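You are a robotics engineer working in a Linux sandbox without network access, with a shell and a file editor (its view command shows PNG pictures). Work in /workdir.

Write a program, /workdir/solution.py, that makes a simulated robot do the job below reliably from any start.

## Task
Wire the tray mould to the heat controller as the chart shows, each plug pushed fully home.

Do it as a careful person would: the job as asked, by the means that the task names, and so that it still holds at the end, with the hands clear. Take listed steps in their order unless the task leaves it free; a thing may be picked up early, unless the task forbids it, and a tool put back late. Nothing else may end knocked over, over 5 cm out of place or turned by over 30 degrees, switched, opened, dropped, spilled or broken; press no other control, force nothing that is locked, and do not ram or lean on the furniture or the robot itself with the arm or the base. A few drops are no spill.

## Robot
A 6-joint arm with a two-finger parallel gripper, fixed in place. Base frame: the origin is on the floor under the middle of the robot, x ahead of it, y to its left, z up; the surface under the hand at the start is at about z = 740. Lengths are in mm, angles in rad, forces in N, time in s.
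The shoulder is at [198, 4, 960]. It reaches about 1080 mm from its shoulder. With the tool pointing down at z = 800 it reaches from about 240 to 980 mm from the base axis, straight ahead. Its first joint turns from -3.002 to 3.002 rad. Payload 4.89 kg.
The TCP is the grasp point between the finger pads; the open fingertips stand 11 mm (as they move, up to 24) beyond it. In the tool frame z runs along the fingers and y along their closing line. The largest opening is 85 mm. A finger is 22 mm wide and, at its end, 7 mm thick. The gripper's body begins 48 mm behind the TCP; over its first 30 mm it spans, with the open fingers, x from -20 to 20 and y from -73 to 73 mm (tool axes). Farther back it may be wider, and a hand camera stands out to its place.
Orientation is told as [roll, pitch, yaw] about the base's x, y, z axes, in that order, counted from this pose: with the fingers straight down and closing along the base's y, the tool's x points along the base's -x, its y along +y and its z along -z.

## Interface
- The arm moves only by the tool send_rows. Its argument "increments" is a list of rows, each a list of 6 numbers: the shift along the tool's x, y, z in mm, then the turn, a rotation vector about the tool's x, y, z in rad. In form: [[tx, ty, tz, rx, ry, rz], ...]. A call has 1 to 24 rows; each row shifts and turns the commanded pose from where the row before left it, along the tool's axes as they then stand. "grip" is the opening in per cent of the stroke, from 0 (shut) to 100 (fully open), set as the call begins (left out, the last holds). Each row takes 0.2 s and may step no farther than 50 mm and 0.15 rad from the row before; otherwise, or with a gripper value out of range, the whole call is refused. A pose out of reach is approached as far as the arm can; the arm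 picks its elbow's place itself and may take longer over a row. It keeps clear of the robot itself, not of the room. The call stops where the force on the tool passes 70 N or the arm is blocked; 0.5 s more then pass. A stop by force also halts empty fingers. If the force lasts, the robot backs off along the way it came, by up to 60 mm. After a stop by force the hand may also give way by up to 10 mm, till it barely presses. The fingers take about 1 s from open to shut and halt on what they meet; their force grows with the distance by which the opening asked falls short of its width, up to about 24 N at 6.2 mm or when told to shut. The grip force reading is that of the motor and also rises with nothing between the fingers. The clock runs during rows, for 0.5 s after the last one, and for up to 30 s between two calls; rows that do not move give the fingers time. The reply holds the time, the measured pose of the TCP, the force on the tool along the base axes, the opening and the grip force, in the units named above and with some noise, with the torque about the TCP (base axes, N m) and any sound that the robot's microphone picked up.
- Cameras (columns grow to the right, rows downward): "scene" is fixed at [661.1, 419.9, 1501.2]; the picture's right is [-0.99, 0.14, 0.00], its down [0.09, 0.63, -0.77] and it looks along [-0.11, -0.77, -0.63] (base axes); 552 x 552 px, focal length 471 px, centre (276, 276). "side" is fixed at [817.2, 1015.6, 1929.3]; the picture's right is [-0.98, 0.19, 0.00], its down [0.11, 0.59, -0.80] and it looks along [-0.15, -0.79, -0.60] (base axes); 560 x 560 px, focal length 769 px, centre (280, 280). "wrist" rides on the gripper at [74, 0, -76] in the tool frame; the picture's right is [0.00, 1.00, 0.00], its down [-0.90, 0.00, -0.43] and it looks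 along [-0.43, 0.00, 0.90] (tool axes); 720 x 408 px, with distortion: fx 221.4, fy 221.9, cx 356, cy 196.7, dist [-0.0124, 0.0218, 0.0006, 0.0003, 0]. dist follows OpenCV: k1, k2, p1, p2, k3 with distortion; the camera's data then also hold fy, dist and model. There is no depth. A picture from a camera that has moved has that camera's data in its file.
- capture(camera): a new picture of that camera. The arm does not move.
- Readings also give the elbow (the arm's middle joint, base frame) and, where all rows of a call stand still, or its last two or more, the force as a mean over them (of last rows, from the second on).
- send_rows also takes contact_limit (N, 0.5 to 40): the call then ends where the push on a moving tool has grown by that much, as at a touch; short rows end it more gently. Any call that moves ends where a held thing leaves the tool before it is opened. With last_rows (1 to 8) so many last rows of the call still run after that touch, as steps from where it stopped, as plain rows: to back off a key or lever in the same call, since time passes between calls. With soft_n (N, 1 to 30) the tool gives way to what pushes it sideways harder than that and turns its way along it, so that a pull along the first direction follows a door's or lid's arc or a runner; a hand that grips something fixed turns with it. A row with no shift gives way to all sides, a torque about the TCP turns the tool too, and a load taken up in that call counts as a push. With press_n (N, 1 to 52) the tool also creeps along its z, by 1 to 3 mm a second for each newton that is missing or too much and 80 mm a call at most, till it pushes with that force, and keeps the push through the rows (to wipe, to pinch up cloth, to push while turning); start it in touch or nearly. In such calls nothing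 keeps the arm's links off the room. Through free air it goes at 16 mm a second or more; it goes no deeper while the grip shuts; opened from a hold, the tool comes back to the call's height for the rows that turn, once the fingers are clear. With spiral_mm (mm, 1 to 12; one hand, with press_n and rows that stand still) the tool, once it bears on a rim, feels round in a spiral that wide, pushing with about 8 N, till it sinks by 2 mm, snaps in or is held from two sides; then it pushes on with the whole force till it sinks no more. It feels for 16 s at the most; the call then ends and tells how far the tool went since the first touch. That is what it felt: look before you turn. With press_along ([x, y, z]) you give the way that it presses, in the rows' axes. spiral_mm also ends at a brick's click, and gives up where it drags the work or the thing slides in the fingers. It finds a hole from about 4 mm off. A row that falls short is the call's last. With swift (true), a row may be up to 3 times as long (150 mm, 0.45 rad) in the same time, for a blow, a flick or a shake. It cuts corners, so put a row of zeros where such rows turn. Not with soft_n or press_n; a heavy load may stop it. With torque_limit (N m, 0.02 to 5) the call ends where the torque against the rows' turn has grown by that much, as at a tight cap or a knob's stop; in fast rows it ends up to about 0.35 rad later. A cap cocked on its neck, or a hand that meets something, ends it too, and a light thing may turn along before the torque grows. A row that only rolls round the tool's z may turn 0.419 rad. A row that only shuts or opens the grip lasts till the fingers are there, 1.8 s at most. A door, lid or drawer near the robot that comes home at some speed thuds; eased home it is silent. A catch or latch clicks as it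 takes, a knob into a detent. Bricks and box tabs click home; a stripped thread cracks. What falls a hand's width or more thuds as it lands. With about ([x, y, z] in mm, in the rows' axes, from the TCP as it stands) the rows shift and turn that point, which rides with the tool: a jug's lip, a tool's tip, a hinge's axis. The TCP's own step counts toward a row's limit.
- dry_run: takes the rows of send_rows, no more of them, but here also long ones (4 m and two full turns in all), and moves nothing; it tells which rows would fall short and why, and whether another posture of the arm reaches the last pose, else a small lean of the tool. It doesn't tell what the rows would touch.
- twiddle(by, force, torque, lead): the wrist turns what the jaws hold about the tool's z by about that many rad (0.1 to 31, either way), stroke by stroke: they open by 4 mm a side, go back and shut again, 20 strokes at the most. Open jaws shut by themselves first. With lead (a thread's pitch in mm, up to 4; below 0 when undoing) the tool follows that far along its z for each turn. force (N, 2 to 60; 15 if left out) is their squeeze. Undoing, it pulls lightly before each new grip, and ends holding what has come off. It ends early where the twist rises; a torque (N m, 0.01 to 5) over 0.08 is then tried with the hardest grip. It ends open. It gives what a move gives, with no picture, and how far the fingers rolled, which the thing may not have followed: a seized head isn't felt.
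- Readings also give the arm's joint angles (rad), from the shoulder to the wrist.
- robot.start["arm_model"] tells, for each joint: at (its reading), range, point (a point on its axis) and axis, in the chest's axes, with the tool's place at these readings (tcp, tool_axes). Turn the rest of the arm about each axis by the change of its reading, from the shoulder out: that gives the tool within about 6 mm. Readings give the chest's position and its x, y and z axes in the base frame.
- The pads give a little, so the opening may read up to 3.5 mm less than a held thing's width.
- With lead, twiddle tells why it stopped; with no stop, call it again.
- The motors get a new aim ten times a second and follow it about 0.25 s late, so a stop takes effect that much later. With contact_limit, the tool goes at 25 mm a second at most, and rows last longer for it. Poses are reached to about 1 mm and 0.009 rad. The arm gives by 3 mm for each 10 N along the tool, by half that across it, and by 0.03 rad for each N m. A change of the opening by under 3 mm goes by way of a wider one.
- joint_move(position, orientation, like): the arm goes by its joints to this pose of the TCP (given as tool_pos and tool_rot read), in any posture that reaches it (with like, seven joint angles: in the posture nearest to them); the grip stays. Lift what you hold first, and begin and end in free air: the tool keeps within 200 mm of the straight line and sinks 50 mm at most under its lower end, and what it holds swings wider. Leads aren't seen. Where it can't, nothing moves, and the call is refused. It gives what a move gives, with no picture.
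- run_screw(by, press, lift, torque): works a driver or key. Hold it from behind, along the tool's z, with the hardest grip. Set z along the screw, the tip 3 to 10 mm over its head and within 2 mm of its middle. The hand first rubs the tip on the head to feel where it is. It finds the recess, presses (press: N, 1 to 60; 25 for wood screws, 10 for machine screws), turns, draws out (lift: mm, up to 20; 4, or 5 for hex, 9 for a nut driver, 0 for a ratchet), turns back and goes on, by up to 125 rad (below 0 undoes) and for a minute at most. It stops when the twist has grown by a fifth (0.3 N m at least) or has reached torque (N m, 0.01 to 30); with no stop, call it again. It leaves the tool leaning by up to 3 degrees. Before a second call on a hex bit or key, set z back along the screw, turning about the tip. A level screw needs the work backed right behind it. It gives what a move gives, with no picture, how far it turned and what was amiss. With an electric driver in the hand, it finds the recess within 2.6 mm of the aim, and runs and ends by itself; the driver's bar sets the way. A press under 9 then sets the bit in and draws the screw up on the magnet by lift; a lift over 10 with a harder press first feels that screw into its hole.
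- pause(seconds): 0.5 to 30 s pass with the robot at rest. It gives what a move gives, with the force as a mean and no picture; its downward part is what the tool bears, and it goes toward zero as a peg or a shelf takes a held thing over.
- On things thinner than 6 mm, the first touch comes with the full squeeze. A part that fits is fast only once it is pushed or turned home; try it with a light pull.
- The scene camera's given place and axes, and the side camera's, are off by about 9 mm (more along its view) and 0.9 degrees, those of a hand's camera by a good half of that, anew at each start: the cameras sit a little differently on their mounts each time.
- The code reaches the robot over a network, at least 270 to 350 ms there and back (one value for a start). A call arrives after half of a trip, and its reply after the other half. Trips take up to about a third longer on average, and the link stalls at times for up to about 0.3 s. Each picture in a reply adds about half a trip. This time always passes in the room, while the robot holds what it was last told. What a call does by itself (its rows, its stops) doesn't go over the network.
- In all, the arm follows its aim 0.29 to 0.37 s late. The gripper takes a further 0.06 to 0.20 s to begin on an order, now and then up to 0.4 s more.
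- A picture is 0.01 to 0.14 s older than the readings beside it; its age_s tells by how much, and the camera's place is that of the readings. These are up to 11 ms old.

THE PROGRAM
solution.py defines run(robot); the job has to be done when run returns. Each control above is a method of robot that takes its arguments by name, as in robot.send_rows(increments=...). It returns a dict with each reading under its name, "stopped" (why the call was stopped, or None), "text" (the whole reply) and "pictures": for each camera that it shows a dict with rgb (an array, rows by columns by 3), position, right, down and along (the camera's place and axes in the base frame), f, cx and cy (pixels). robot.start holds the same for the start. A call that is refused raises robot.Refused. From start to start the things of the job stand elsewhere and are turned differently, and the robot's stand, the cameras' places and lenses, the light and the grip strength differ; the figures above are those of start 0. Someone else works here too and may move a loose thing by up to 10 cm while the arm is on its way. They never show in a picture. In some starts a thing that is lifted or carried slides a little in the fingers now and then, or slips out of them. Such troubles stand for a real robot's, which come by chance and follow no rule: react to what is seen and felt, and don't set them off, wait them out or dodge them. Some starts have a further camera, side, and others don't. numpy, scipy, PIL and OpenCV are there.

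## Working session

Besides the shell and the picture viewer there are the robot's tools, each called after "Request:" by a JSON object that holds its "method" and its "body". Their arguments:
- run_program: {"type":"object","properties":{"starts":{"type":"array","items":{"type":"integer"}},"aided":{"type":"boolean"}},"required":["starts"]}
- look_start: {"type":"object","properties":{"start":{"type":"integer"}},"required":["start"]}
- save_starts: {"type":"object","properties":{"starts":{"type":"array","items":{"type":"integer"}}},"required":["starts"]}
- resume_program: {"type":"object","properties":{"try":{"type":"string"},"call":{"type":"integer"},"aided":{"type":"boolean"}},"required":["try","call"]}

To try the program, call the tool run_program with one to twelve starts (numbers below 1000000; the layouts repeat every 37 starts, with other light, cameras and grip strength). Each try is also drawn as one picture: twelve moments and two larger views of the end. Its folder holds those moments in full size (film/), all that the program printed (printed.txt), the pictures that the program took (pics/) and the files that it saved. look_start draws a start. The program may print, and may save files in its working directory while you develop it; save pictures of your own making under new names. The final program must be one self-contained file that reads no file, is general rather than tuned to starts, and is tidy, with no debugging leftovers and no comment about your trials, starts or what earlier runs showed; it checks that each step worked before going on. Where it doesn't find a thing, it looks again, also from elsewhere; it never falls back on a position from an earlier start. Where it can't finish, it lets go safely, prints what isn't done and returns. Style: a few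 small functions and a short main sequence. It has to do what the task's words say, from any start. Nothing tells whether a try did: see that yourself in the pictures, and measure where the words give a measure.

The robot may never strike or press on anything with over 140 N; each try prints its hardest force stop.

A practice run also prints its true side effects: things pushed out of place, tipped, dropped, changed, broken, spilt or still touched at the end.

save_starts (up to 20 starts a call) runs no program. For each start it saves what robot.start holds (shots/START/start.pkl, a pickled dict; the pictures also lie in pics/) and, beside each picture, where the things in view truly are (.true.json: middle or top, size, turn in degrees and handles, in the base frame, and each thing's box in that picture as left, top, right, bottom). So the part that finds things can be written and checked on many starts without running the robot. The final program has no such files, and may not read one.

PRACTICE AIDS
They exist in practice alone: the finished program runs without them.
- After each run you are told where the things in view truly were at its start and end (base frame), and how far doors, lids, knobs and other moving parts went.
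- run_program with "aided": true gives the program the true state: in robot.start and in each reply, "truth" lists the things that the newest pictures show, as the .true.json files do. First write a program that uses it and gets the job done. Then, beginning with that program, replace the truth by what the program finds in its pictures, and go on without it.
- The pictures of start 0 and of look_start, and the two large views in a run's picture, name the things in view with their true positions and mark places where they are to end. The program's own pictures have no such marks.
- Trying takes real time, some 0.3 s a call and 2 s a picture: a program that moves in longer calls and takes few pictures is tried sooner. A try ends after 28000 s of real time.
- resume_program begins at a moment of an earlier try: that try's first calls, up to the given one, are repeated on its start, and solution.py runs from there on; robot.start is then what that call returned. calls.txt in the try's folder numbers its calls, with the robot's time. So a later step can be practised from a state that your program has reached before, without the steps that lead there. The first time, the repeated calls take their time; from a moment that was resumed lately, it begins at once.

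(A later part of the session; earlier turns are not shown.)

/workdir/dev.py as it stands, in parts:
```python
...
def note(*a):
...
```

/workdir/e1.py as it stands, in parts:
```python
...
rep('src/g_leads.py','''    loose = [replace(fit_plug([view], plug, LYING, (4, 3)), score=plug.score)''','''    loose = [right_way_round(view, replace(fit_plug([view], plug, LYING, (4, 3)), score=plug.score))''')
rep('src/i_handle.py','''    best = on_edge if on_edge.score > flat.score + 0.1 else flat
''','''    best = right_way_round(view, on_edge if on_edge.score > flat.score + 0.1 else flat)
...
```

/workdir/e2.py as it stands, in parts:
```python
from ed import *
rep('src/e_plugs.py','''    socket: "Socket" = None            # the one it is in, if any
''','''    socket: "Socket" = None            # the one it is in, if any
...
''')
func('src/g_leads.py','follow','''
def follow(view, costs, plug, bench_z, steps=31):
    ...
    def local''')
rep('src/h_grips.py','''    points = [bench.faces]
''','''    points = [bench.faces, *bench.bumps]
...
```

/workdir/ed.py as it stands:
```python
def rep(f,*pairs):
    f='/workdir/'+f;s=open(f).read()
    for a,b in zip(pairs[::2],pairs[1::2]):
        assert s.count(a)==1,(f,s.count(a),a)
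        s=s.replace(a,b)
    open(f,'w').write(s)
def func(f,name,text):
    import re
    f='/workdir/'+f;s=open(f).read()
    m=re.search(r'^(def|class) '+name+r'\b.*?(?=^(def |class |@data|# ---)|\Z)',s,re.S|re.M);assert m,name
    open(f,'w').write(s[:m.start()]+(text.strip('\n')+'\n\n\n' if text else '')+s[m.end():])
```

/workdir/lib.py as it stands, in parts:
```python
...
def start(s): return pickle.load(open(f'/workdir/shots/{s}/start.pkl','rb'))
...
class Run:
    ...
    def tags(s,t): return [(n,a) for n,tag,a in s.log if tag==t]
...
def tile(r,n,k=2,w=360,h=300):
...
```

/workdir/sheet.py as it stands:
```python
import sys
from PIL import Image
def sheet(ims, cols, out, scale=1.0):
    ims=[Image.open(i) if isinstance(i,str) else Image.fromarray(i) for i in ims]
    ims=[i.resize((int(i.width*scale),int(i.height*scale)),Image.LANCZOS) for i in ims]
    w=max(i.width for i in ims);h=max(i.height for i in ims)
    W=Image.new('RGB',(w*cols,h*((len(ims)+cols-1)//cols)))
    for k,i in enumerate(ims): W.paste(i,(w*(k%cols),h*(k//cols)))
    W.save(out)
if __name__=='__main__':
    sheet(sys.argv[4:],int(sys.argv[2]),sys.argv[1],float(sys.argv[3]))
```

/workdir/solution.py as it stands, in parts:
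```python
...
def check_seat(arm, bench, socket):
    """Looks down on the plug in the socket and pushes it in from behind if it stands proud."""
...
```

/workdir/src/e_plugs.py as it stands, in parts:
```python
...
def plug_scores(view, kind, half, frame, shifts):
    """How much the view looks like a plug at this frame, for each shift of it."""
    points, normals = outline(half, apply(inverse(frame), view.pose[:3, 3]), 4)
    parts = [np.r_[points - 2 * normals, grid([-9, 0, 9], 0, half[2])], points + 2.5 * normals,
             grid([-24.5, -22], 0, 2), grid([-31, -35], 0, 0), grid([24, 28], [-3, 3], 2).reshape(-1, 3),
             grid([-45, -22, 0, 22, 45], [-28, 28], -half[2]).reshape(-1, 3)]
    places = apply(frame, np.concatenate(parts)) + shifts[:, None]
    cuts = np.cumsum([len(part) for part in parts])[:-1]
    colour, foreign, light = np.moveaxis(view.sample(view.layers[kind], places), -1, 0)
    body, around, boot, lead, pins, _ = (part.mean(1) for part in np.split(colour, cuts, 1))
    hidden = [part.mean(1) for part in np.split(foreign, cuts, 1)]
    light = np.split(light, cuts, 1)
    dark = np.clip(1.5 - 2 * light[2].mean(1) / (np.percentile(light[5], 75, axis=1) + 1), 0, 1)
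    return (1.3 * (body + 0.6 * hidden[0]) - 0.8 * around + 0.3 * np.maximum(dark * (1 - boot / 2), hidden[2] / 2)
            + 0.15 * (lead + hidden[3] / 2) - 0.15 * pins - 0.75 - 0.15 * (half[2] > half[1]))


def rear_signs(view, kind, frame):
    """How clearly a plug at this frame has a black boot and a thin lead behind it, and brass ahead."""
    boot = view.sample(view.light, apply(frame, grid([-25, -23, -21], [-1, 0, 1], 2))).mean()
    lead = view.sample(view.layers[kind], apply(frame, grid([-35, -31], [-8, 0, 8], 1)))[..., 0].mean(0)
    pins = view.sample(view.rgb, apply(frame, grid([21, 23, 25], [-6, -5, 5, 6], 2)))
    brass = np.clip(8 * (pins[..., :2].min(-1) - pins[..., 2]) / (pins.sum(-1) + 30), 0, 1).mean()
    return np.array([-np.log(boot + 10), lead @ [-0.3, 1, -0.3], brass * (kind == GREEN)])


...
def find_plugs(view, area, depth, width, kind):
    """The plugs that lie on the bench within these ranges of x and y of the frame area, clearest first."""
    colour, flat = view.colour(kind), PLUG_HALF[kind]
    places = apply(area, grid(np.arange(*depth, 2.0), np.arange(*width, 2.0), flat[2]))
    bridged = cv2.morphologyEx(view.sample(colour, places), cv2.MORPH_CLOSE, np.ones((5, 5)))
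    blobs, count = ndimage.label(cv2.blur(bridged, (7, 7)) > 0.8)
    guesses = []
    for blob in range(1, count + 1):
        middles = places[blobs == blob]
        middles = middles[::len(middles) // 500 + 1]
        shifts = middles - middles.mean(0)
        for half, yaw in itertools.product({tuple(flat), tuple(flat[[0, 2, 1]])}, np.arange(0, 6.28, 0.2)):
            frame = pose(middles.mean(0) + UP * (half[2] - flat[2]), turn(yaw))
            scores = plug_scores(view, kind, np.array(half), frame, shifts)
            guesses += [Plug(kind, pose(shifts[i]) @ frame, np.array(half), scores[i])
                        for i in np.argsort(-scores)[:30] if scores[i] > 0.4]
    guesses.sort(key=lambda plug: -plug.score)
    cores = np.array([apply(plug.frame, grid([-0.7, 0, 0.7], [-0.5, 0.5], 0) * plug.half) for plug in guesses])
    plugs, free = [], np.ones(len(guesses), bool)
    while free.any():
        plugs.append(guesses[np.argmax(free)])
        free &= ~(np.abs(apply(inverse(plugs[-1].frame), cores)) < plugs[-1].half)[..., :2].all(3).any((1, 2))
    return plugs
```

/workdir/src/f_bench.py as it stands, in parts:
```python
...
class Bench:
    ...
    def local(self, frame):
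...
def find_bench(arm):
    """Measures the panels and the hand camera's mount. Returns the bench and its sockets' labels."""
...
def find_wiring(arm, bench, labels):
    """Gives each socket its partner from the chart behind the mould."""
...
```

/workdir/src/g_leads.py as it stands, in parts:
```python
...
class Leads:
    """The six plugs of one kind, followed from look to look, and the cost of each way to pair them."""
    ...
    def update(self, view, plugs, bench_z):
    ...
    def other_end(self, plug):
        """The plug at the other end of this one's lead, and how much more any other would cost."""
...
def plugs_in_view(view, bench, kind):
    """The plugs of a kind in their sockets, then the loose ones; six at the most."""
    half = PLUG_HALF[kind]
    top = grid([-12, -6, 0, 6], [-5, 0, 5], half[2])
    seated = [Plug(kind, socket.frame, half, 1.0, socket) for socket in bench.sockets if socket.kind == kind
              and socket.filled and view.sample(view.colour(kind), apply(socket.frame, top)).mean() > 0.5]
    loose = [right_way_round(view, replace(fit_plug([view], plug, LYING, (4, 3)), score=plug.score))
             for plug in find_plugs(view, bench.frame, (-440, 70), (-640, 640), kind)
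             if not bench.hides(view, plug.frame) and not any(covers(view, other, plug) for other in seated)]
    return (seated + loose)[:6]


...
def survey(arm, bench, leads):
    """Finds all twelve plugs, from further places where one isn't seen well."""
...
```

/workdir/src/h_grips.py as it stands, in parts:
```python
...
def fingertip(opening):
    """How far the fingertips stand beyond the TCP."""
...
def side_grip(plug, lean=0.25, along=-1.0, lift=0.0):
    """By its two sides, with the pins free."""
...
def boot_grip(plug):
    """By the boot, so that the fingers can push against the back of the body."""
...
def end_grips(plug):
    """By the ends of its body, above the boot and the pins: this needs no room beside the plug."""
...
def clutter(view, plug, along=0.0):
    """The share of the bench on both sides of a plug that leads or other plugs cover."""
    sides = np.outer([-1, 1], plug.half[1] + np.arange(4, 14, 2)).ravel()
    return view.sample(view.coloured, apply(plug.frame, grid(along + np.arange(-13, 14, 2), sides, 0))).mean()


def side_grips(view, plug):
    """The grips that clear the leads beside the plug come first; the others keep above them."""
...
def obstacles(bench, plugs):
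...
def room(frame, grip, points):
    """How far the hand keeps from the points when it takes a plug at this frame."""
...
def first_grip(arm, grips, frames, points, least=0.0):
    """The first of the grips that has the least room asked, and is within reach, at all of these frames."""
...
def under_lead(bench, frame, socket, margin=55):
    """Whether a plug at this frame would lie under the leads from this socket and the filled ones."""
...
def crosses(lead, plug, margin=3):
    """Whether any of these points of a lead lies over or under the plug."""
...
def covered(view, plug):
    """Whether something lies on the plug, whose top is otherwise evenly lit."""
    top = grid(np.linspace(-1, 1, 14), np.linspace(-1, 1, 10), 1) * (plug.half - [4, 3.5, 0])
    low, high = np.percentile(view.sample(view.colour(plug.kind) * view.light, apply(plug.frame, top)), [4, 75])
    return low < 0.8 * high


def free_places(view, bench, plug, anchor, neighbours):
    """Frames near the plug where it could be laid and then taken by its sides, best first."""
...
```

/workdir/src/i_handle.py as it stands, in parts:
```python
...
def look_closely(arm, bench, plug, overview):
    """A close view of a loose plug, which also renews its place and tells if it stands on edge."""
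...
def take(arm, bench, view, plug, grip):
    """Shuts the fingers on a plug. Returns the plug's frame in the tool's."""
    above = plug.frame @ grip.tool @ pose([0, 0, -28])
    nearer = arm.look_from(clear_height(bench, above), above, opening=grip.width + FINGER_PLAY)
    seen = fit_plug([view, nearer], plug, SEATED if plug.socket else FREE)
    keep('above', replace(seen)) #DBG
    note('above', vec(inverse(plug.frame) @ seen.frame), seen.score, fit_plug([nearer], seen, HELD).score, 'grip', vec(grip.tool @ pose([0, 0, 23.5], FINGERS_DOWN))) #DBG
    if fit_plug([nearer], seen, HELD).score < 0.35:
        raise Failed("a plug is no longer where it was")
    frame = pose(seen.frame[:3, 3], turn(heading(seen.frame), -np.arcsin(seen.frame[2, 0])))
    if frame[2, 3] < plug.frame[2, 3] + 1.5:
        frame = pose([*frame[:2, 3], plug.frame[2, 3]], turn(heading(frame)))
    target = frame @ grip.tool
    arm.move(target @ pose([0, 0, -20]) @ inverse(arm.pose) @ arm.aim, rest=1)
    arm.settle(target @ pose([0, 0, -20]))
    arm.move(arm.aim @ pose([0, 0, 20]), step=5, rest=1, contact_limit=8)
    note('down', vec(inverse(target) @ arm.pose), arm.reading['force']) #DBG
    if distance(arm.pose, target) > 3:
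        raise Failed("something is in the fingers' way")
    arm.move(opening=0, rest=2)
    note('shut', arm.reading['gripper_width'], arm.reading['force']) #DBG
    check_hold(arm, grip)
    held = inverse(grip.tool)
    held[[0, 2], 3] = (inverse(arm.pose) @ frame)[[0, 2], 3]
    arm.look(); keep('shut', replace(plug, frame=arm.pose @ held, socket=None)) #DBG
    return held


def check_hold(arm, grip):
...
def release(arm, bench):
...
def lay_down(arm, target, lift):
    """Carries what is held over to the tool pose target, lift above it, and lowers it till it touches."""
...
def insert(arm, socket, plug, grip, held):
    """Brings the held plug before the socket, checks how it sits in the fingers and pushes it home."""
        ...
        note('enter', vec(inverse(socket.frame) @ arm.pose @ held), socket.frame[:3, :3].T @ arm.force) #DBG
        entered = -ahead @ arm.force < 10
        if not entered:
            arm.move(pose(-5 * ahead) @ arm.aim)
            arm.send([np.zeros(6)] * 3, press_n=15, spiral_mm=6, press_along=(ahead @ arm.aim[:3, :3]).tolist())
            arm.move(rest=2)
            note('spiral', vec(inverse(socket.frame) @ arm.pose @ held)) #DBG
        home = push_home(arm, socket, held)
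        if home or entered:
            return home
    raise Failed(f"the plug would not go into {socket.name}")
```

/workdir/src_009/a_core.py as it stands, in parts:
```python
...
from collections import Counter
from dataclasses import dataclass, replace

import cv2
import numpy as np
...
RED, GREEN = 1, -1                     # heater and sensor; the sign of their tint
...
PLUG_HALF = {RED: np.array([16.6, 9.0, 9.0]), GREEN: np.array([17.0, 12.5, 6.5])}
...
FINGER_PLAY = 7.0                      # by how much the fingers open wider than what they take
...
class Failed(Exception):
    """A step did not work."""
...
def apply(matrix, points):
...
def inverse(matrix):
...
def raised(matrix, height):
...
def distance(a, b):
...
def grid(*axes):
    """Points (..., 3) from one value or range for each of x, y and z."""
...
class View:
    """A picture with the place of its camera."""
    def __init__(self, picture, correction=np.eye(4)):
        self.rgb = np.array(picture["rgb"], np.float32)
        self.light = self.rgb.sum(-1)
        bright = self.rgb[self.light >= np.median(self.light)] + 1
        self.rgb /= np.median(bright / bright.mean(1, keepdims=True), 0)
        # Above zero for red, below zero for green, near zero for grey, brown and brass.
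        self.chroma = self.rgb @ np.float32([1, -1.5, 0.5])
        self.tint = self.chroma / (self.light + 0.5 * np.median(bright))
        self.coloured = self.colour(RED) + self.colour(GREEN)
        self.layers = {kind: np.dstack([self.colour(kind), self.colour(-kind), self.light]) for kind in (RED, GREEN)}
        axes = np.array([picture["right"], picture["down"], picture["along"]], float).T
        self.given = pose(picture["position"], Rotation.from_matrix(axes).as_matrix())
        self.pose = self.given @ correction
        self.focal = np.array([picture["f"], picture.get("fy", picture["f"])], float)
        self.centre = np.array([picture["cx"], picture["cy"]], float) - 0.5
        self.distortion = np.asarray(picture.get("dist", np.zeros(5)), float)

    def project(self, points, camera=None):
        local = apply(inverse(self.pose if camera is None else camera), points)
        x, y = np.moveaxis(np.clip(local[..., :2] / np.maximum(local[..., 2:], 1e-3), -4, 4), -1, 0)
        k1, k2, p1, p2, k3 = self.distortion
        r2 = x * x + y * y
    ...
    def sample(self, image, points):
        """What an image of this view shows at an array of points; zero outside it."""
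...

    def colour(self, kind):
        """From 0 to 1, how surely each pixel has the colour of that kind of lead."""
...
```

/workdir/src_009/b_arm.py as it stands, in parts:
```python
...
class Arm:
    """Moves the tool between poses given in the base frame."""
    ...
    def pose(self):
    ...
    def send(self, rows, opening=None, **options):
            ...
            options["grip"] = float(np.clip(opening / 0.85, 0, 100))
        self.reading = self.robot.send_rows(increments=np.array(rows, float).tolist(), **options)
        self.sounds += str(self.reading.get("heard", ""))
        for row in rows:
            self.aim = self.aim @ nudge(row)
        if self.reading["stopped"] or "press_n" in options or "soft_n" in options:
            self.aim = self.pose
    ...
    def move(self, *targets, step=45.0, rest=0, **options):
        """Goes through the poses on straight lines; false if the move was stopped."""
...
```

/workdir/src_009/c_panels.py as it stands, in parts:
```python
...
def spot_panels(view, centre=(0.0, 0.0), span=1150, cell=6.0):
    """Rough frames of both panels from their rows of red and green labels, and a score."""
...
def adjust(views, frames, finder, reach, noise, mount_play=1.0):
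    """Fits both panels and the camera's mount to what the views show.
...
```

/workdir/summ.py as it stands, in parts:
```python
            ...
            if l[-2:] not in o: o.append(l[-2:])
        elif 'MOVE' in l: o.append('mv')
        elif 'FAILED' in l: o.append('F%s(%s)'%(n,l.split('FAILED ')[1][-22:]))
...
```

```bash
cd /workdir && cat > src/j_job.py <<'E'
# ---------------------------------------------------------------- the job

def others(leads, plug):
    return [other for some in leads.values() for other in some.plugs if other is not plug]


def choose_plug(bench, leads, socket):
    """The far end of the partner's lead, or else the handiest end of an unused lead."""
    own, side = leads[socket.kind], np.sign(bench.local(socket.frame)[1, 3])
    if socket.partner.filled: #DBG
        note('MARGIN', own.other_end(next(plug for plug in own.plugs if plug.socket is socket.partner))[1]) #DBG
    wanted = socket.partner if socket.partner.filled else None

    def handiness(plug):
        x, y = bench.local(plug.frame)[:2, 3]
        space = room(plug.frame, side_grip(plug), obstacles(bench, others(leads, plug)))
        free = space > 2 and not any(crosses(other.lead, plug) for other in others(leads, plug))
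        return (side * y > side * bench.local(own.other_end(plug)[0].frame)[1, 3],
                under_lead(bench, plug.frame, socket), free, -x)

    plugs = [plug for plug in own.plugs if not plug.socket and own.other_end(plug)[0].socket is wanted]
    if not plugs:
        raise Failed(f"no plug for {socket.name} was found")
    return max(plugs, key=handiness)


def stranded(bench, leads, plug, socket):
    """The other loose plugs that the hand could no longer get at once this one is in the socket."""
    far_end = leads[plug.kind].other_end(plug)[0]
    for other in sorted(others(leads, plug), key=lambda other: bench.local(other.frame)[0, 3]):
        cramped = room(other.frame, side_grip(other), bench.faces) < 0
        if not other.socket and (under_lead(bench, other.frame, socket, 100 if cramped else 55)
                                 or (cramped and other is far_end)):
            yield other


def move_clear(arm, bench, leads, plug, socket, least=1.0):
    """Lays a plug where it can be taken by its sides later. False if there is no way to."""
    own, neighbours = leads[plug.kind], others(leads, plug)
    view, points = look_closely(arm, bench, plug, own.view), obstacles(bench, neighbours)
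    grips = [grip for grip in side_grips(view, plug) + end_grips(plug) + [boot_grip(plug)]
             if first_grip(arm, [grip], [plug.frame], points, least)]
    places = free_places(view, bench, plug, own.other_end(plug)[0], neighbours) if grips else []
    for place in [place for place in places if not under_lead(bench, place, socket)][:30]:
        grip = first_grip(arm, grips, [place], points, least)
        if grip:
            note('MOVE from', bench.local(plug.frame)[:2, 3], 'to', bench.local(place)[:2, 3], 'width', grip.width, 'least', least) #DBG
            own.handled = own.plugs.index(plug)
            held = take(arm, bench, view, plug, grip)
            lay_down(arm, place @ inverse(held), 24)
            check_hold(arm, grip)
            plug.frame = place
            return True
    return False


def plug_in(arm, bench, leads, plug, socket, view, least):
    """Takes the plug by its sides and pushes it into the socket. False if there is no room to."""
    grip = first_grip(arm, side_grips(view, plug), [plug.frame, socket.frame @ pose([-3, 0, 0])],
                      obstacles(bench, others(leads, plug)), least)
    if not grip:
        return False
    note('PLUG', socket.name, least) #DBG
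    leads[plug.kind].handled = leads[plug.kind].plugs.index(plug)
    held = take(arm, bench, view, plug, grip)
    taken = arm.pose
    try:
        arm.move(raised(arm.aim, 70), socket.frame @ pose([-65, 0, 35]) @ inverse(held), step=25)
        check_hold(arm, grip)
        home = insert(arm, socket, plug, grip, held)
    except Failed:
        if arm.reading["gripper_width"] > 3:
            arm.move(pose(-40 * socket.frame[:3, 0]) @ arm.aim, step=10)
            lay_down(arm, taken, 70)
        raise
    plug.frame, plug.socket, socket.filled = socket.frame, socket, True
    if not home:
        release(arm, bench)
        check_seat(arm, bench, socket)
    return True


def advance(arm, bench, leads, socket, tries):
    """One step toward filling the socket: moves a badly placed plug, or else plugs the socket."""
    plug = choose_plug(bench, leads, socket)

    def move_one(plugs, least=1.0):
        return any(move_clear(arm, bench, leads, other, socket, least) for other in plugs)

    if tries < 5 and move_one(stranded(bench, leads, plug, socket)):
        return
    view = look_closely(arm, bench, plug, leads[plug.kind].view)
    loose = sorted((other for other in others(leads, plug) if not other.socket),
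                   key=lambda other: distance(other.frame, plug.frame))
    if covered(view, plug): note('COVERED', [crosses(other.lead, plug) for other in loose]) #DBG
    if tries < 8 and covered(view, plug) and move_one(other for other in loose if crosses(other.lead, plug)):
        return
    near = [plug] + [other for other in loose if distance(other.frame, plug.frame) < 65]
    if not any(plug_in(arm, bench, leads, plug, socket, view, least) or move_one(near, least) for least in (1, -1.5, -5)):
        raise Failed(f"there is no room to take the plug for {socket.name}")


def wire(arm, bench):
    """Fills the sockets from the middle outward, so that no lead has to go round another."""
    leads, tries = {RED: Leads(), GREEN: Leads()}, Counter()
    socket, trouble = None, "the plugs would not stay where they were put"
    while tries[socket] < 14:
        try:
            survey(arm, bench, leads)
            socket = next((socket for socket in bench.sockets if not socket.filled), None)
            if not socket:
                for filled in bench.controller[::-1] + bench.mould[::-1]:
                    check_seat(arm, bench, filled)
                return
            note('=====', socket.name) #DBG
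            advance(arm, bench, leads, socket, tries[socket])
            bench.bumps.clear()
        except Failed as failure:
            note('FAILED', failure) #DBG
            trouble = str(failure)
        finally:
            release(arm, bench)
        tries[socket] += 1
    empty = ", ".join(socket.name for socket in bench.sockets if not socket.filled)
    raise Failed(f"{trouble}; sockets still empty: {empty or 'none'}")


def run(robot):
    arm = Arm(robot)
    try:
        bench, labels = find_bench(arm)
        find_wiring(arm, bench, labels)
        wire(arm, bench)
        print("All six leads are wired as the chart shows.")
    except Failed as failure:
        print(f"The wiring is not done: {failure}.")
E
cat > e3.py <<'E'
from ed import *
import re
old=open('src_009/j_job.py').read()
cs=re.search(r'^def check_seat.*?(?=^def )',old,re.S|re.M).group(0)
open('src/i_handle.py','a').write(cs)
rep('src/i_handle.py','''    if distance(arm.pose, target) > 3:
''','''    if (inverse(target) @ arm.pose)[2, 3] < -3:
        tips = grid(0, np.array([-1, 1]) * (grip.width / 2 + FINGER_PLAY), fingertip(grip.width))
        bench.bumps.append(apply(arm.pose, tips))
''','''        if home or entered:
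            return home
''','''        if home or (entered and (inverse(socket.frame) @ arm.pose @ held)[0, 3] > -2):
            return home
''')
rep('src/b_arm.py','''        self.reading = self.robot.send_rows(increments=np.array(rows, float).tolist(), **options)
''','''        try:
            self.reading = self.robot.send_rows(increments=np.array(rows, float).tolist(), **options)
        except self.robot.Refused as refusal:
            raise Failed(f"a move was refused ({refusal})") from refusal
''')
rep('summ.py',"elif 'MOVE' in l: o.append('mv')","""elif 'MOVE' in l: o.append({8:'mB',18:'mv',25:'mv'}.get(int(float(l.split()[-3])),'mE')+('' if float(l.split()[-1])>0 else '!'+n))
        elif 'PLUG' in l and float(l.split()[-1])<0: o.append('tight'+n)
        elif 'COVERED' in l: o.append('cov'+n)
        elif ' way ' in l and abs(float(l.split()[-1]))<.6 or ' way -' in l: o.append('way%s(%s)'%(n,l.split()[-1]))""")
E
python e3.py; grep -n "def check_seat" src/*.py; sh build.sh
```

```text
src/i_handle.py:124:def check_seat(arm, bench, socket):
```

Request:
{"method": "run_program", "body": {"starts": [64,65,67,38,39,40,41,43,44,45,46,47], "aided": true}}

```text
start 64: the program ran to its end; ended at 878 s after 420 calls; force stops 0; side effects: none; picture: runs/010_start64/film.png
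truly, at the start (base frame, mm): heater lead middle [628.0, -265.0, 744.0]; heater plug middle [830.0, -79.0, 749.0], turned -53.0 degrees; heater plug middle [435.0, -460.0, 749.0], turned 134.0 degrees; sensor lead middle [573.0, -387.0, 743.0]; sensor plug middle [751.0, -179.0, 746.0], turned -42.0 degrees; sensor plug middle [396.0, -597.0, 746.0], turned 140.0 degrees; heater lead middle [647.0, -348.0, 744.0]; heater plug middle [829.0, -143.0, 749.0], turned -42.0 degrees; heater plug middle [465.0, -554.0, 749.0], turned 138.0 degrees; sensor lead middle [748.0, -332.0, 743.0]; sensor plug middle [910.0, -112.0, 746.0], turned -42.0 degrees; sensor plug middle [601.0, -563.0, 748.0], turned 145.0 degrees; heater lead middle [600.0, -412.0, 746.0]; heater plug middle [788.0, -215.0, 749.0], turned -53.0 degrees; heater plug middle [428.0, -627.0, 749.0], turned 137.0 degrees; sensor lead middle [716.0, -456.0, 743.0]
truly, at the end (base frame, mm): heater lead middle [676.0, -317.0, 759.0]; heater plug middle [821.0, -374.0, 782.0], turned -135.0 degrees; heater plug middle [730.0, -464.0, 782.0], turned -135.0 degrees; sensor lead middle [614.0, -387.0, 758.0]; sensor plug middle [789.0, -404.0, 782.0], turned -135.0 degrees; sensor plug middle [636.0, -557.0, 782.0], turned -135.0 degrees; heater lead middle [738.0, -296.0, 761.0]; heater plug middle [945.0, -249.0, 782.0], turned -135.0 degrees; heater plug middle [699.0, -495.0, 782.0], turned -135.0 degrees; sensor lead middle [646.0, -411.0, 757.0]; sensor plug middle [851.0, -342.0, 782.0], turned -135.0 degrees; sensor plug middle [574.0, -620.0, 782.0], turned -135.0 degrees; heater lead middle [685.0, -335.0, 758.0]; heater plug middle [883.0, -312.0, 782.0], turned -135.0 degrees; heater plug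 middle [668.0, -526.0, 782.0], turned -135.0 degrees; sensor lead middle [709.0, -384.0, 757.0]
All six leads are wired as the chart shows.

start 65: the simulator could not run this start; take another

start 67: the program did not end by itself; ended at 86 s after 48 calls; force stops 0; side effects: hw sensor lead1 a is still touched; picture: runs/010_start67/film.png
truly, at the start (base frame, mm): heater lead middle [509.0, -478.0, 745.0]; heater plug middle [711.0, -294.0, 749.0], turned -42.0 degrees; heater plug middle [312.0, -667.0, 749.0], turned 137.0 degrees; sensor lead middle [592.0, -318.0, 743.0]; sensor plug middle [783.0, -121.0, 746.0], turned -44.0 degrees; sensor plug middle [402.0, -515.0, 746.0], turned 136.0 degrees; heater lead middle [571.0, -397.0, 744.0]; heater plug middle [768.0, -205.0, 749.0], turned -45.0 degrees; heater plug middle [368.0, -579.0, 749.0], turned 121.0 degrees; sensor lead middle [730.0, -379.0, 743.0]; sensor plug middle [962.0, -238.0, 746.0], turned -58.0 degrees; sensor plug middle [505.0, -529.0, 746.0], turned 132.0 degrees; heater lead middle [611.0, -466.0, 745.0]; heater plug middle [809.0, -279.0, 749.0], turned -56.0 degrees; heater plug middle [411.0, -654.0, 749.0], turned 133.0 degrees; sensor lead middle [658.0, -470.0, 747.0]
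truly, at the end (base frame, mm): heater lead middle [509.0, -478.0, 745.0]; heater plug middle [711.0, -294.0, 749.0], turned -42.0 degrees; heater plug middle [312.0, -667.0, 749.0], turned 137.0 degrees; sensor lead middle [592.0, -318.0, 743.0]; sensor plug middle [782.0, -120.0, 747.0], turned -44.0 degrees; sensor plug middle [402.0, -515.0, 746.0], turned 136.0 degrees; heater lead middle [571.0, -397.0, 744.0]; heater plug middle [768.0, -205.0, 749.0], turned -45.0 degrees; heater plug middle [368.0, -579.0, 749.0], turned 121.0 degrees; sensor lead middle [730.0, -379.0, 743.0]; sensor plug middle [962.0, -238.0, 746.0], turned -58.0 degrees; sensor plug middle [505.0, -529.0, 746.0], turned 132.0 degrees; heater lead middle [611.0, -466.0, 745.0]; heater plug middle [809.0, -279.0, 749.0], turned -56.0 degrees; heater plug middle [411.0, -654.0, 749.0], turned 133.0 degrees; sensor lead middle [658.0, -470.0, 747.0]

start 38: the simulator could not run this start; take another

start 39: the program ran to its end; ended at 1051 s after 488 calls; force stops 0; side effects: none; picture: runs/010_start39/film.png
truly, at the start (base frame, mm): heater lead middle [540.0, 32.0, 744.0]; heater plug middle [541.0, 306.0, 749.0], turned 0.0 degrees; heater plug middle [539.0, -243.0, 749.0], turned 180.0 degrees; sensor lead middle [609.0, 247.0, 743.0]; sensor plug middle [628.0, 520.0, 746.0], turned -4.0 degrees; sensor plug middle [590.0, -26.0, 746.0], turned 176.0 degrees; heater lead middle [645.0, 119.0, 744.0]; heater plug middle [649.0, 393.0, 749.0], turned -1.0 degrees; heater plug middle [640.0, -156.0, 749.0], turned 179.0 degrees; sensor lead middle [682.0, 192.0, 743.0]; sensor plug middle [682.0, 466.0, 746.0], turned 0.0 degrees; sensor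 plug middle [682.0, -82.0, 746.0], turned -180.0 degrees; heater lead middle [762.0, 51.0, 744.0]; heater plug middle [736.0, 324.0, 749.0], turned 5.0 degrees; heater plug middle [785.0, -222.0, 749.0], turned -177.0 degrees; sensor lead middle [767.0, 254.0, 744.0]
truly, at the end (base frame, mm): heater lead middle [652.0, 201.0, 760.0]; heater plug middle [794.0, 266.0, 782.0], turned -90.0 degrees; heater plug middle [794.0, 138.0, 782.0], turned -90.0 degrees; sensor lead middle [658.0, 112.0, 759.0]; sensor plug middle [794.0, 223.0, 782.0], turned -90.0 degrees; sensor plug middle [794.0, 7.0, 782.0], turned -90.0 degrees; heater lead middle [681.0, 266.0, 759.0]; heater plug middle [794.0, 442.0, 782.0], turned -90.0 degrees; heater plug middle [794.0, 94.0, 782.0], turned -90.0 degrees; sensor lead middle [694.0, 115.0, 763.0]; sensor plug middle [794.0, 311.0, 782.0], turned -90.0 degrees; sensor plug middle [794.0, -82.0, 782.0], turned -90.0 degrees; heater lead middle [678.0, 186.0, 756.0]; heater plug middle [794.0, 354.0, 782.0], turned -90.0 degrees; heater plug middle [794.0, 50.0, 782.0], turned -90.0 degrees; sensor lead middle [717.0, 180.0, 766.0]
All six leads are wired as the chart shows.

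start 40: the simulator could not run this start; take another

start 41: the program ran to its end; ended at 926 s after 429 calls; force stops 0; side effects: none; picture: runs/010_start41/film.png
truly, at the start (base frame, mm): heater lead middle [476.0, -367.0, 744.0]; heater plug middle [674.0, -177.0, 749.0], turned -46.0 degrees; heater plug middle [277.0, -556.0, 749.0], turned 134.0 degrees; sensor lead middle [563.0, -362.0, 743.0]; sensor plug middle [757.0, -168.0, 746.0], turned -45.0 degrees; sensor plug middle [369.0, -556.0, 746.0], turned 135.0 degrees; heater lead middle [576.0, -421.0, 744.0]; heater plug middle [761.0, -218.0, 749.0], turned -42.0 degrees; heater plug middle [389.0, -622.0, 749.0], turned 137.0 degrees; sensor lead middle [543.0, -503.0, 743.0]; sensor plug middle [740.0, -312.0, 746.0], turned -47.0 degrees; sensor plug middle [340.0, -684.0, 746.0], turned 121.0 degrees; heater lead middle [631.0, -448.0, 744.0]; heater plug middle [826.0, -255.0, 749.0], turned -45.0 degrees; heater plug middle [436.0, -641.0, 749.0], turned 135.0 degrees; sensor lead middle [675.0, -487.0, 743.0]
truly, at the end (base frame, mm): heater lead middle [599.0, -394.0, 760.0]; heater plug middle [750.0, -444.0, 782.0], turned -135.0 degrees; heater plug middle [659.0, -535.0, 782.0], turned -135.0 degrees; sensor lead middle [545.0, -455.0, 758.0]; sensor plug middle [718.0, -475.0, 782.0], turned -135.0 degrees; sensor plug middle [566.0, -628.0, 782.0], turned -135.0 degrees; heater lead middle [669.0, -364.0, 759.0]; heater plug middle [874.0, -320.0, 782.0], turned -135.0 degrees; heater plug middle [628.0, -566.0, 782.0], turned -135.0 degrees; sensor lead middle [578.0, -476.0, 759.0]; sensor plug middle [781.0, -413.0, 782.0], turned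 -135.0 degrees; sensor plug middle [503.0, -690.0, 782.0], turned -135.0 degrees; heater lead middle [614.0, -421.0, 757.0]; heater plug middle [812.0, -382.0, 782.0], turned -135.0 degrees; heater plug middle [597.0, -597.0, 782.0], turned -135.0 degrees; sensor lead middle [639.0, -455.0, 757.0]
All six leads are wired as the chart shows.

start 43: the program ran to its end; ended at 1009 s after 478 calls; force stops 0; side effects: none; picture: runs/010_start43/film.png
truly, at the start (base frame, mm): heater lead middle [524.0, -341.0, 744.0]; heater plug middle [703.0, -133.0, 749.0], turned -41.0 degrees; heater plug middle [346.0, -549.0, 749.0], turned 139.0 degrees; sensor lead middle [614.0, -310.0, 743.0]; sensor plug middle [813.0, -122.0, 746.0], turned -47.0 degrees; sensor plug middle [415.0, -498.0, 746.0], turned 133.0 degrees; heater lead middle [568.0, -426.0, 744.0]; heater plug middle [748.0, -219.0, 749.0], turned -41.0 degrees; heater plug middle [388.0, -633.0, 749.0], turned 139.0 degrees; sensor lead middle [699.0, -390.0, 743.0]; sensor plug middle [905.0, -214.0, 746.0], turned -45.0 degrees; sensor plug middle [480.0, -552.0, 746.0], turned 129.0 degrees; heater lead middle [644.0, -478.0, 745.0]; heater plug middle [811.0, -265.0, 749.0], turned -29.0 degrees; heater plug middle [452.0, -672.0, 749.0], turned 139.0 degrees; sensor lead middle [612.0, -555.0, 743.0]
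truly, at the end (base frame, mm): heater lead middle [668.0, -363.0, 764.0]; heater plug middle [874.0, -320.0, 782.0], turned -135.0 degrees; heater plug middle [628.0, -566.0, 782.0], turned -135.0 degrees; sensor lead middle [552.0, -451.0, 759.0]; sensor plug middle [719.0, -475.0, 782.0], turned -135.0 degrees; sensor plug middle [566.0, -628.0, 782.0], turned -135.0 degrees; heater lead middle [602.0, -393.0, 757.0]; heater plug middle [750.0, -444.0, 782.0], turned -135.0 degrees; heater plug middle [659.0, -535.0, 782.0], turned -135.0 degrees; sensor lead middle [633.0, -447.0, 761.0]; sensor plug middle [843.0, -351.0, 782.0], turned -135.0 degrees; sensor plug middle [534.0, -659.0, 782.0], turned -135.0 degrees; heater lead middle [619.0, -432.0, 757.0]; heater plug middle [812.0, -382.0, 782.0], turned -135.0 degrees; heater plug middle [597.0, -597.0, 782.0], turned -135.0 degrees; sensor lead middle [571.0, -484.0, 755.0]
All six leads are wired as the chart shows.

start 44: the simulator could not run this start; take another

start 45: the program ran to its end; ended at 974 s after 425 calls; force stops 0; side effects: none; picture: runs/010_start45/film.png
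truly, at the start (base frame, mm): heater lead middle [302.0, 469.0, 744.0]; heater plug middle [106.0, 662.0, 749.0], turned 45.0 degrees; heater plug middle [497.0, 276.0, 749.0], turned -135.0 degrees; sensor lead middle [247.0, 593.0, 743.0]; sensor plug middle [46.0, 780.0, 746.0], turned 47.0 degrees; sensor plug middle [438.0, 398.0, 746.0], turned -140.0 degrees; heater lead middle [325.0, 569.0, 744.0]; heater plug middle [128.0, 760.0, 749.0], turned 44.0 degrees; heater plug middle [515.0, 373.0, 749.0], turned -145.0 degrees; sensor lead middle [436.0, 559.0, 743.0]; sensor plug middle [222.0, 724.0, 746.0], turned 42.0 degrees; sensor plug middle [651.0, 392.0, 746.0], turned -136.0 degrees; heater lead middle [417.0, 556.0, 745.0]; heater plug middle [258.0, 774.0, 749.0], turned 46.0 degrees; heater plug middle [591.0, 351.0, 749.0], turned -129.0 degrees; sensor lead middle [430.0, 673.0, 743.0]
truly, at the end (base frame, mm): heater lead middle [323.0, 599.0, 760.0]; heater plug middle [374.0, 750.0, 782.0], turned -45.0 degrees; heater plug middle [464.0, 659.0, 782.0], turned -45.0 degrees; sensor lead middle [383.0, 548.0, 758.0]; sensor plug middle [404.0, 719.0, 782.0], turned -45.0 degrees; sensor plug middle [557.0, 566.0, 782.0], turned -45.0 degrees; heater lead middle [293.0, 669.0, 758.0]; heater plug middle [249.0, 874.0, 782.0], turned -45.0 degrees; heater plug middle [495.0, 628.0, 782.0], turned -45.0 degrees; sensor lead middle [405.0, 584.0, 758.0]; sensor plug middle [342.0, 781.0, 782.0], turned -45.0 degrees; sensor plug middle [619.0, 504.0, 782.0], turned -45.0 degrees; heater lead middle [352.0, 607.0, 758.0]; heater plug middle [311.0, 812.0, 782.0], turned -45.0 degrees; heater plug middle [526.0, 597.0, 782.0], turned -45.0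 degrees; sensor lead middle [379.0, 636.0, 762.0]
All six leads are wired as the chart shows.

start 46: the simulator could not run this start; take another

start 47: the simulator could not run this start; take another
```

```bash
cd /workdir; ls runs | grep 010; ls runs/010_start67 runs/010_start65 2>&1; cat runs/010_start67/printed.txt; tail -5 runs/010_start67/out.txt; tail -4 runs/010_start67/calls.txt | cut -c1-300; python summ.py '010_*'; free -m; df -h /workdir | tail -1; cat /sys/fs/cgroup/memory.max /sys/fs/cgroup/memory.events 2>/dev/null
```

```text
010_start38
010_start39
010_start40
010_start41
010_start43
010_start44
010_start45
010_start46
010_start47
010_start64
010_start65
010_start67
runs/010_start65:
out.txt
pics
printed.txt
solution.py

runs/010_start67:
calls.txt
film
film.png
out.txt
pics
printed.txt
solution.py
[40 72] close [-220.7  337.6    6.5    0.    -0.    91. ] 6.5 0.99 0.98 0.49 way 2.94
[40 72] PLUG S3 1
[42 77] above [ 0.   0.   0.3 -2.1 -2.  -0.6] 0.98 1.0 grip [ -1.    0.   -2.3   0.  -14.3   0. ]
[46 84] down [-0.2  1.4  0.7  0.1  0.1 -0.1] [-0.4, 0.9, -0.3]
[47 85] shut 25.2 [-0.4, -1.1, 0.5]
45 81.3 s send_rows
46 83.5 s send_rows
47 85.3 s send_rows
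48 85.6 s capture
010_start38 g0 snaps 1 S3
010_start39 g28 snaps 12 S3 HA DROP79 F79(re between the fingers) H3 HB S2 mE mE HC mE H2 SA mv S1 mE SB H1 SC
010_start40 g0 snaps 1 S3 HA
010_start41 g30 snaps 12 S3 HA DROP76 F76(re between the fingers) H3 HB S2 HC H2 SA S1 mE mE SB H1 SC
010_start43 g45 snaps 12 S3 HA H3 HB mE S2 mE mE HC mE H2 SA mv S1 SB H1 SC
010_start44 g0 snaps 1 S3
010_start45 g21 snaps 12 S3 HA H3 HB S2 HC H2 mE mE SA mE S1 SB F320(re between the fingers) sp344 H1 SC
010_start46 g0 snaps 1 S3
010_start47 g0 snaps 1 S3 HA
010_start64 g35 snaps 12 S3 HA H3 HB S2 mE HC H2 mE SA S1 mE SB H1 SC
010_start65 g0 snaps 1 S3 HA
010_start67 g0 snaps 0 S3
               total        used        free      shared  buff/cache   available
Mem:            3984         374        3583          13         251        3610
Swap:              0           0           0
/dev/vda        252G  2.8G   79G   4% /
```

```bash
cd /workdir && for s in 38 40 44 46 47 65; do echo == $s; tail -n2 runs/010_start$s/out.txt; cat runs/010_start$s/printed.txt | tail -n3; ls -l --time-style=full-iso runs/010_start$s/out.txt | cut -c30-70; done; ls -l --time-style=full-iso runs/010_start{67,39,64}/out.txt | cut -c30-; dmesg 2>/dev/null | tail -8
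```

```text
== 38
[62 113]   push 0.47 21.57
[64 147]   eased [ 0.5 -0.3 -0.3 -0.1 -0.2 -0.1] [-1.3  0.1 -0.4]
 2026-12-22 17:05:33.140816592 +0000 runs
== 40
[69 137] shut 18.2 [0.6, -0.1, 1.0]
[73 174] held [ 1.  -0.2 -1.   0.1 -2.2  0.1] 1.0 true [-0.   0.1  0.2] 90
 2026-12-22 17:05:33.228816596 +0000 runs
== 44
[57 108]   push 2.42 26.68
[58 110]   eased [ 2.3 -0.2 -0.4  0.2  0.5 -0.1] [-3.3  1.3 -0.9]
 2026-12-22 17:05:16.805165504 +0000 runs
== 46
[63 116]   eased [ 0.  -0.1  0.1 -0.1  0.2  0. ] [-0.3 -3.4 -1.8]
[67 152] pairing 1 kept 5 22.17 traced 5 59.41 min score 0.86
 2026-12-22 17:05:37.076816780 +0000 runs
== 47
[73 166] down [-0.3  0.4  0.6  0.1  0.4  0. ] [0.9, -0.1, -0.3]
[74 168] shut 18.1 [0.3, -0.1, 1.9]
 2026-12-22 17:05:28.008816347 +0000 runs
== 65
[72 179] shut 18.0 [-0.8, -0.4, -0.5]
[76 187] held [ 0.9 -0.5 -0.2  0.1 -1.3  0. ] 0.94 true [ 0.1 -0.1 -0.3] 90
 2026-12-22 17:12:17.656835930 +0000 runs
4 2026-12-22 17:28:19.168881897 +0000 runs/010_start39/out.txt
5 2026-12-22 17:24:58.760872316 +0000 runs/010_start64/out.txt
5 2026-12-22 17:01:38.104805356 +0000 runs/010_start67/out.txt
```

```bash
cd /workdir && cat > mem.py <<'E'
import resource
from lib import *
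rss=lambda:resource.getrusage(0).ru_maxrss//1024
print('imports',rss());r=Run('010_start64');print('log',rss())
spot_panels(View(start(0)['pictures']['scene']));print('spot',rss())
V=[r.view(n) for n,_ in r.tags('capture')[:17]];print('views',rss())
adjust(V[1:],r.panels,find_rings,4,.3);adjust(V[1:],r.panels,find_labels,30,1.5);print('adjust',rss());del V
v=r.view(38);P=plugs_in_view(v,r.bench,RED);print('find',rss());Leads().update(v,P,740);print('trace',rss())
E
python mem.py; cat > e4.py <<'E'
from ed import *
rep('src/a_core.py','''        self.light = self.rgb.sum(-1)
        bright = self.rgb[self.light >= np.median(self.light)] + 1
        self.rgb /= np.median(bright / bright.mean(1, keepdims=True), 0)
        # Above zero for red, below zero for green, near zero for grey, brown and brass.
        self.chroma = self.rgb @ np.float32([1, -1.5, 0.5])
        self.tint = self.chroma / (self.light + 0.5 * np.median(bright))
        self.coloured = self.colour(RED) + self.colour(GREEN)
        self.layers = {kind: np.dstack([self.colour(kind), self.colour(-kind), self.light]) for kind in (RED, GREEN)}
''','''        self.light = self.rgb.sum(-1)
        bright = self.rgb[self.light >= np.median(self.light)] + 1
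        self.rgb /= np.median(bright / bright.mean(1, keepdims=True), 0)
        self.exposure = float(np.median(bright))
        # Above zero for red, below zero for green, near zero for grey, brown and brass.
        self.chroma = self.rgb @ np.float32([1, -1.5, 0.5])
''','''    def project(self''','''    @cached_property
    def tint(self):
        return self.chroma / (self.light + 0.5 * self.exposure)

    @cached_property
    def layers(self):
        """For each pixel: how surely it is red, how surely it is green, and its light."""
        return np.dstack([self.colour(RED), self.colour(GREEN), self.light])

    def project(self''','''    def colour(self, kind):''','''    def probe(self, kind, points):
        """At the points: how surely they have that kind's colour, how surely the other's, and their light."""
        red, green, light = np.moveaxis(self.sample(self.layers, points), -1, 0)
        return (red, green, light) if kind == RED else (green, red, light)

    def colour(self, kind):''','from dataclasses import dataclass, replace\n','from dataclasses import dataclass, replace\nfrom functools import cached_property\n')
rep('src/e_plugs.py','np.moveaxis(view.sample(view.layers[kind], places), -1, 0)','view.probe(kind, places)',
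 'view.sample(view.layers[kind], apply(frame, grid([-35, -31], [-8, 0, 8], 1)))[..., 0].mean(0)','view.probe(kind, apply(frame, grid([-35, -31], [-8, 0, 8], 1)))[0].mean(0)',
 '    colour, flat = view.colour(kind), PLUG_HALF[kind]\n','    flat = PLUG_HALF[kind]\n','view.sample(colour, places), cv2','view.sample(view.colour(kind), places), cv2')
rep('src/g_leads.py','view.sample(view.colour(kind), apply(socket.frame, top)).mean()','view.probe(kind, apply(socket.frame, top))[0].mean()')
rep('src/h_grips.py','''    return view.sample(view.coloured, apply(plug.frame, grid(along + np.arange(-13, 14, 2), sides, 0))).mean()
''','''    red, green, _ = view.probe(RED, apply(plug.frame, grid(along + np.arange(-13, 14, 2), sides, 0)))
    return (red + green).mean()
''','''    low, high = np.percentile(view.sample(view.colour(plug.kind) * view.light, apply(plug.frame, top)), [4, 75])
''','''    colour, _, light = view.probe(plug.kind, apply(plug.frame, top))
    low, high = np.percentile(colour * light, [4, 75])
''')
E
python e4.py; python mem.py; for s in 39 41; do grep -B7 -A8 "left the tool" runs/010_start$s/out.txt | cut -c1-220; echo; done; grep -B12 -A22 "FAILED" runs/010_start45/out.txt | cut -c1-200
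```

```text
imports 93
log 98
spot 131
views 357
adjust 361
find 381
pairing 1 kept 0 0.0 traced 7 48.25373589614274 min score 0.8717576265335083
trace 381
imports 93
log 98
spot 123
views 212
adjust 217
find 237
pairing 1 kept 0 0.0 traced 7 48.25373589614274 min score 0.8717576265335083
trace 240
[66 196] pairing -1 kept 11 11.05 traced 11 55.65 min score 0.87
[66 196] ===== HA
[68 202] close [-270.8 -421.4    9.    -0.    -0.   -91.1] 9.0 0.88 0.9 0.9 way 2.0
[68 202] PLUG HA 1
[70 208] above [-0.1  0.2  0.1  2.3  0.1  1.2] 0.96 1.0 grip [ -1.1   0.   -4.5   0.  -14.3   0. ]
[76 219] down [-0.  -0.6  0.6  0.3 -0.2  0.2] [0.2, 1.1, -0.5]
[77 221] shut 18.5 [-0.2, -0.5, 0.7]
[79 225]   ! stopped in row 11: the held thing left the tool; the commanded pose is now the measured on 
[79 225] FAILED the plug is not square between the fingers
[83 232] pairing 1 kept 7 11.4 traced 7 59.03 min score 0.78
[83 232] pairing -1 kept 2 18.9 traced 2 55.59 min score 0.89
[83 232] ===== HA
[85 238] close [-228.8 -376.1    9.     0.2    0.   -70.9] 9.0 0.89 0.91 0.91 way 2.0
[85 238] PLUG HA 1
[87 243] above [0.  0.5 0.5 4.1 0.9 0.1] 1.0 1.0 grip [ -1.1   0.   -4.5   0.  -14.3   0. ]
[92 252] down [-0.1 -0.2  1.   0.1  0.1  0.3] [-0.6, 0.3, 0.2]

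[61 182] ===== HA
[63 189] close [-270.6 -325.9    9.    -0.     0.   -92.5] 9.0 0.88 0.9 0.9 way 2.0
[63 189] PLUG HA 1
[65 194] above [-0.1  0.5  0.1  4.4  0.6  1.6] 0.91 1.0 grip [ -1.1   0.   -4.5   0.  -14.3   0. ]
[67 199] down [-0.1  1.7 -0.4 -0.1 -0.   0.2] [-0.1, -0.1, 0.4]
[68 201] shut 18.1 [-0.2, 0.2, 0.6]
[72 208] held [-4.9 -0.1 -4.8 -0.  -1.3 -0.1] 0.68 true [  2.1  -0.  -11.8] 120
[76 217]   ! stopped in row 7: the held thing left the tool; the commanded pose is now the measured one 
[76 217] FAILED the plug is not square between the fingers
[80 223] pairing 1 kept 5 9.58 traced 5 59.23 min score 0.79
[80 223] pairing -1 kept 2 18.93 traced 2 33.8 min score 0.83
[80 223] ===== HA
[82 230] close [-28.6 -52.7   9.   -0.   -0.    0. ] 9.0 0.84 0.99 0.99 way 1.26
[82 230] PLUG HA 1
[84 233] above [-0.5  0.4  1.5  1.7  2.   0.9] 1.0 1.0 grip [  1.9   0.   -4.5   0.  -14.3   0. ]
[90 244] down [ 0.4 -0.  -0.5  0.2 -0.  -0. ] [-0.7, 0.1, 0.4]

[305 730]   push 0.18 13.07
[306 733]   push 0.37 24.33
[307 735]   eased [ 0.3 -0.3 -0.3  0.1  0.6  0. ] [-5.2 -0.6  0.3]
[311 742] pairing 1 kept 2 17.45 traced 2 4.8 min score 0.95
[311 742] pairing -1 kept 4 10.76 traced 4 12.54 min score 0.8
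[311 742] ===== SB
[311 742] MARGIN 15.68
[313 748] close [ -91.3 -235.3    6.5   -0.     0.   -74.6] 6.5 0.86 0.89 0.46 way 2.45
[313 748] PLUG SB 1
[315 753] above [ -0.6  -0.7   4.4 -10.2  -5.9  -1.7] 0.84 0.96 grip [ -1.    0.   -2.3   0.  -14.3   0. ]
[319 760] down [ 0.3 -0.4 -0.2  0.1  0.2  0.2] [-1.1, 0.7, -0.3]
[320 762] shut 27.3 [0.3, 0.0, 0.2]
[320 762] FAILED the plug is not square between the fingers
[324 770] pairing 1 kept 2 17.45 traced 2 5.82 min score 0.95
[324 770] pairing -1 kept 4 15.68 traced 4 11.8 min score 0.79
[324 770] ===== SB
[324 770] MARGIN 20.77
[326 776] close [ -90.9 -235.4    6.5   -0.     0.   -74.7] 6.5 0.83 0.88 0.46 way 2.41
[326 776] PLUG SB 1
[328 781] above [ -0.6  -0.9   4.3 -10.6  -5.2  -2.2] 0.86 0.96 grip [ -1.    0.   -2.3   0.  -14.3   0. ]
[333 790] down [ 0.1  0.3 -0.8  0.1  0.1 -0.2] [0.6, 0.6, 0.3]
[334 792] shut 26.7 [-1.0, -0.4, 0.2]
[338 799] held [ 0.5  0.2 -0.4 -0.3 -3.   0. ] 0.88 true None
[341 806] enter [-12.4  -0.4  -0.4   0.2   0.5   0.3] [-12.8   0.3   0.5]
[343 815]   ! stopped in row 3: it sank and bears again, or is held from two sides; the commanded pose i snap
[344 816] spiral [ 0.1  0.5  1.2  0.5  5.6 -1.5]
[344 816]   push 0.05 0.65
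[345 818]   push 0.23 20.91
[346 820]   eased [ 0.2  0.4  1.   0.4  5.7 -1.5] [-3.3 -2.  -0.1]
[350 827] pairing 1 kept 2 17.45 traced 2 5.32 min score 0.95
[350 827] pairing -1 kept 5 17.45 traced 5 12.1 min score 0.92
[350 827] ===== H1
[350 827] MARGIN 18.78
[352 834] close [-178.6  325.2    9.    -0.2   -0.2   81.6] 9.0 0.99 1.0 1.0 way 2.0
[352 834] PLUG H1 1
```

```bash
cd /workdir && cat > t16.py <<'E'
from lib import *
r=Run('010_start41');s=Run('010_start45')
ims=[tile(r,n,1.5,300,300) for n in (65,69,72,82,84)]+[tile(s,n,1.5,300,300) for n in (313,315,328,335,338)]
sheet(ims,5,'v/a.png')
E
python t16.py; grep "] held" runs/009_*/out.txt runs/010_*/out.txt | python -c "
import sys,re,numpy as np
R=[]
for l in sys.stdin:
    m=re.search(r'held \[(.*?)\] ([\d.]+) true (.*)',l);v=np.array(m[1].split(),float);R.append((np.linalg.norm(v[[0,2]]-[1,-.5]),l[5:16],l.split(':')[1].strip(),float(m[2])))
print(len(R))
for x in sorted(R)[::-1][:12]: print(x[1],x[2])
print()
for x in sorted(R,key=lambda x:x[3])[:6]: print(x[1],x[2])
"
```

```text
151
010_start41 [72 208] held [-4.9 -0.1 -4.8 -0.  -1.3 -0.1] 0.68 true [  2.1  -0.  -11.8] 120
009_start27 [185 330] held [ 4.1  0.   0.1 -0.2 -8.4  0.3] 0.87 true [ 3.6 -0.2 -0.5] 108
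010_start44 [49 90] held [-1.   0.5 -0.2 -0.1 -1.6  0.4] 0.98 true [-1.1  0.1 -0.6] 90
010_start45 [174 458] held [ 3.   0.3 -0.6  0.1 -2.  -0.1] 0.98 true [ 0.4  0.3 -0.4] 90
009_start35 [210 378] held [-1.   0.8 -0.4 -0.  -1.5  0.2] 1.0 true None
010_start45 [127 358] held [ 2.8  0.4 -1.3  0.1 -2.6 -0.1] 0.96 true [ 1.  -0.1 -1. ] 90
010_start41 [389 857] held [-0.9 -0.5 -0.1  0.  -2.2 -0. ] 1.0 true [-1.2  0.5  0.2] 90
009_start22 [78 151] held [-0.8  0.3  0.2 -0.1 -3.1  0.1] 0.92 true [-0.5 -0.1  0.3] 92
010_start43 [215 489] held [-0.8  0.4  0.1 -0.1 -1.6  0.2] 0.98 true None
009_start22 [291 574] held [-0.7  0.2  0.3 -0.1 -1.4  0.3] 0.96 true None
009_start0/ [368 666] held [ 0.6 -0.2  1.3  0.1  2.8 -0.2] 0.94 true [-1.1  0.4  1. ] 84
009_start15 [221 407] held [ 2.6  0.1 -1.4  0.1 -1.5 -0.2] 0.94 true [ 0.1 -0.3 -0.6] 88

010_start41 [72 208] held [-4.9 -0.1 -4.8 -0.  -1.3 -0.1] 0.68 true [  2.1  -0.  -11.8] 120
009_start22 [193 382] held [ 0.3 -0.1 -0.5  0.1 -2.4 -0.4] 0.85 true [ 0.4  0.3 -0.4] 90
010_start38 [53 94] held [ 0.9 -0.  -0.3 -0.  -2.   0.2] 0.86 true [-1.1 -0.1 -0.2] 89
009_start15 [284 523] held [ 2.5  0.4 -1.2  0.1 -3.1 -0.1] 0.87 true [ 0.7  0.7 -0.1] 90
009_start27 [185 330] held [ 4.1  0.   0.1 -0.2 -8.4  0.3] 0.87 true [ 3.6 -0.2 -0.5] 108
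010_start39 [260 590] held [ 0.9  0.5 -0.2 -0.  -1.4  0.1] 0.87 true [ 1.1 -0.1  0.4] 90
```

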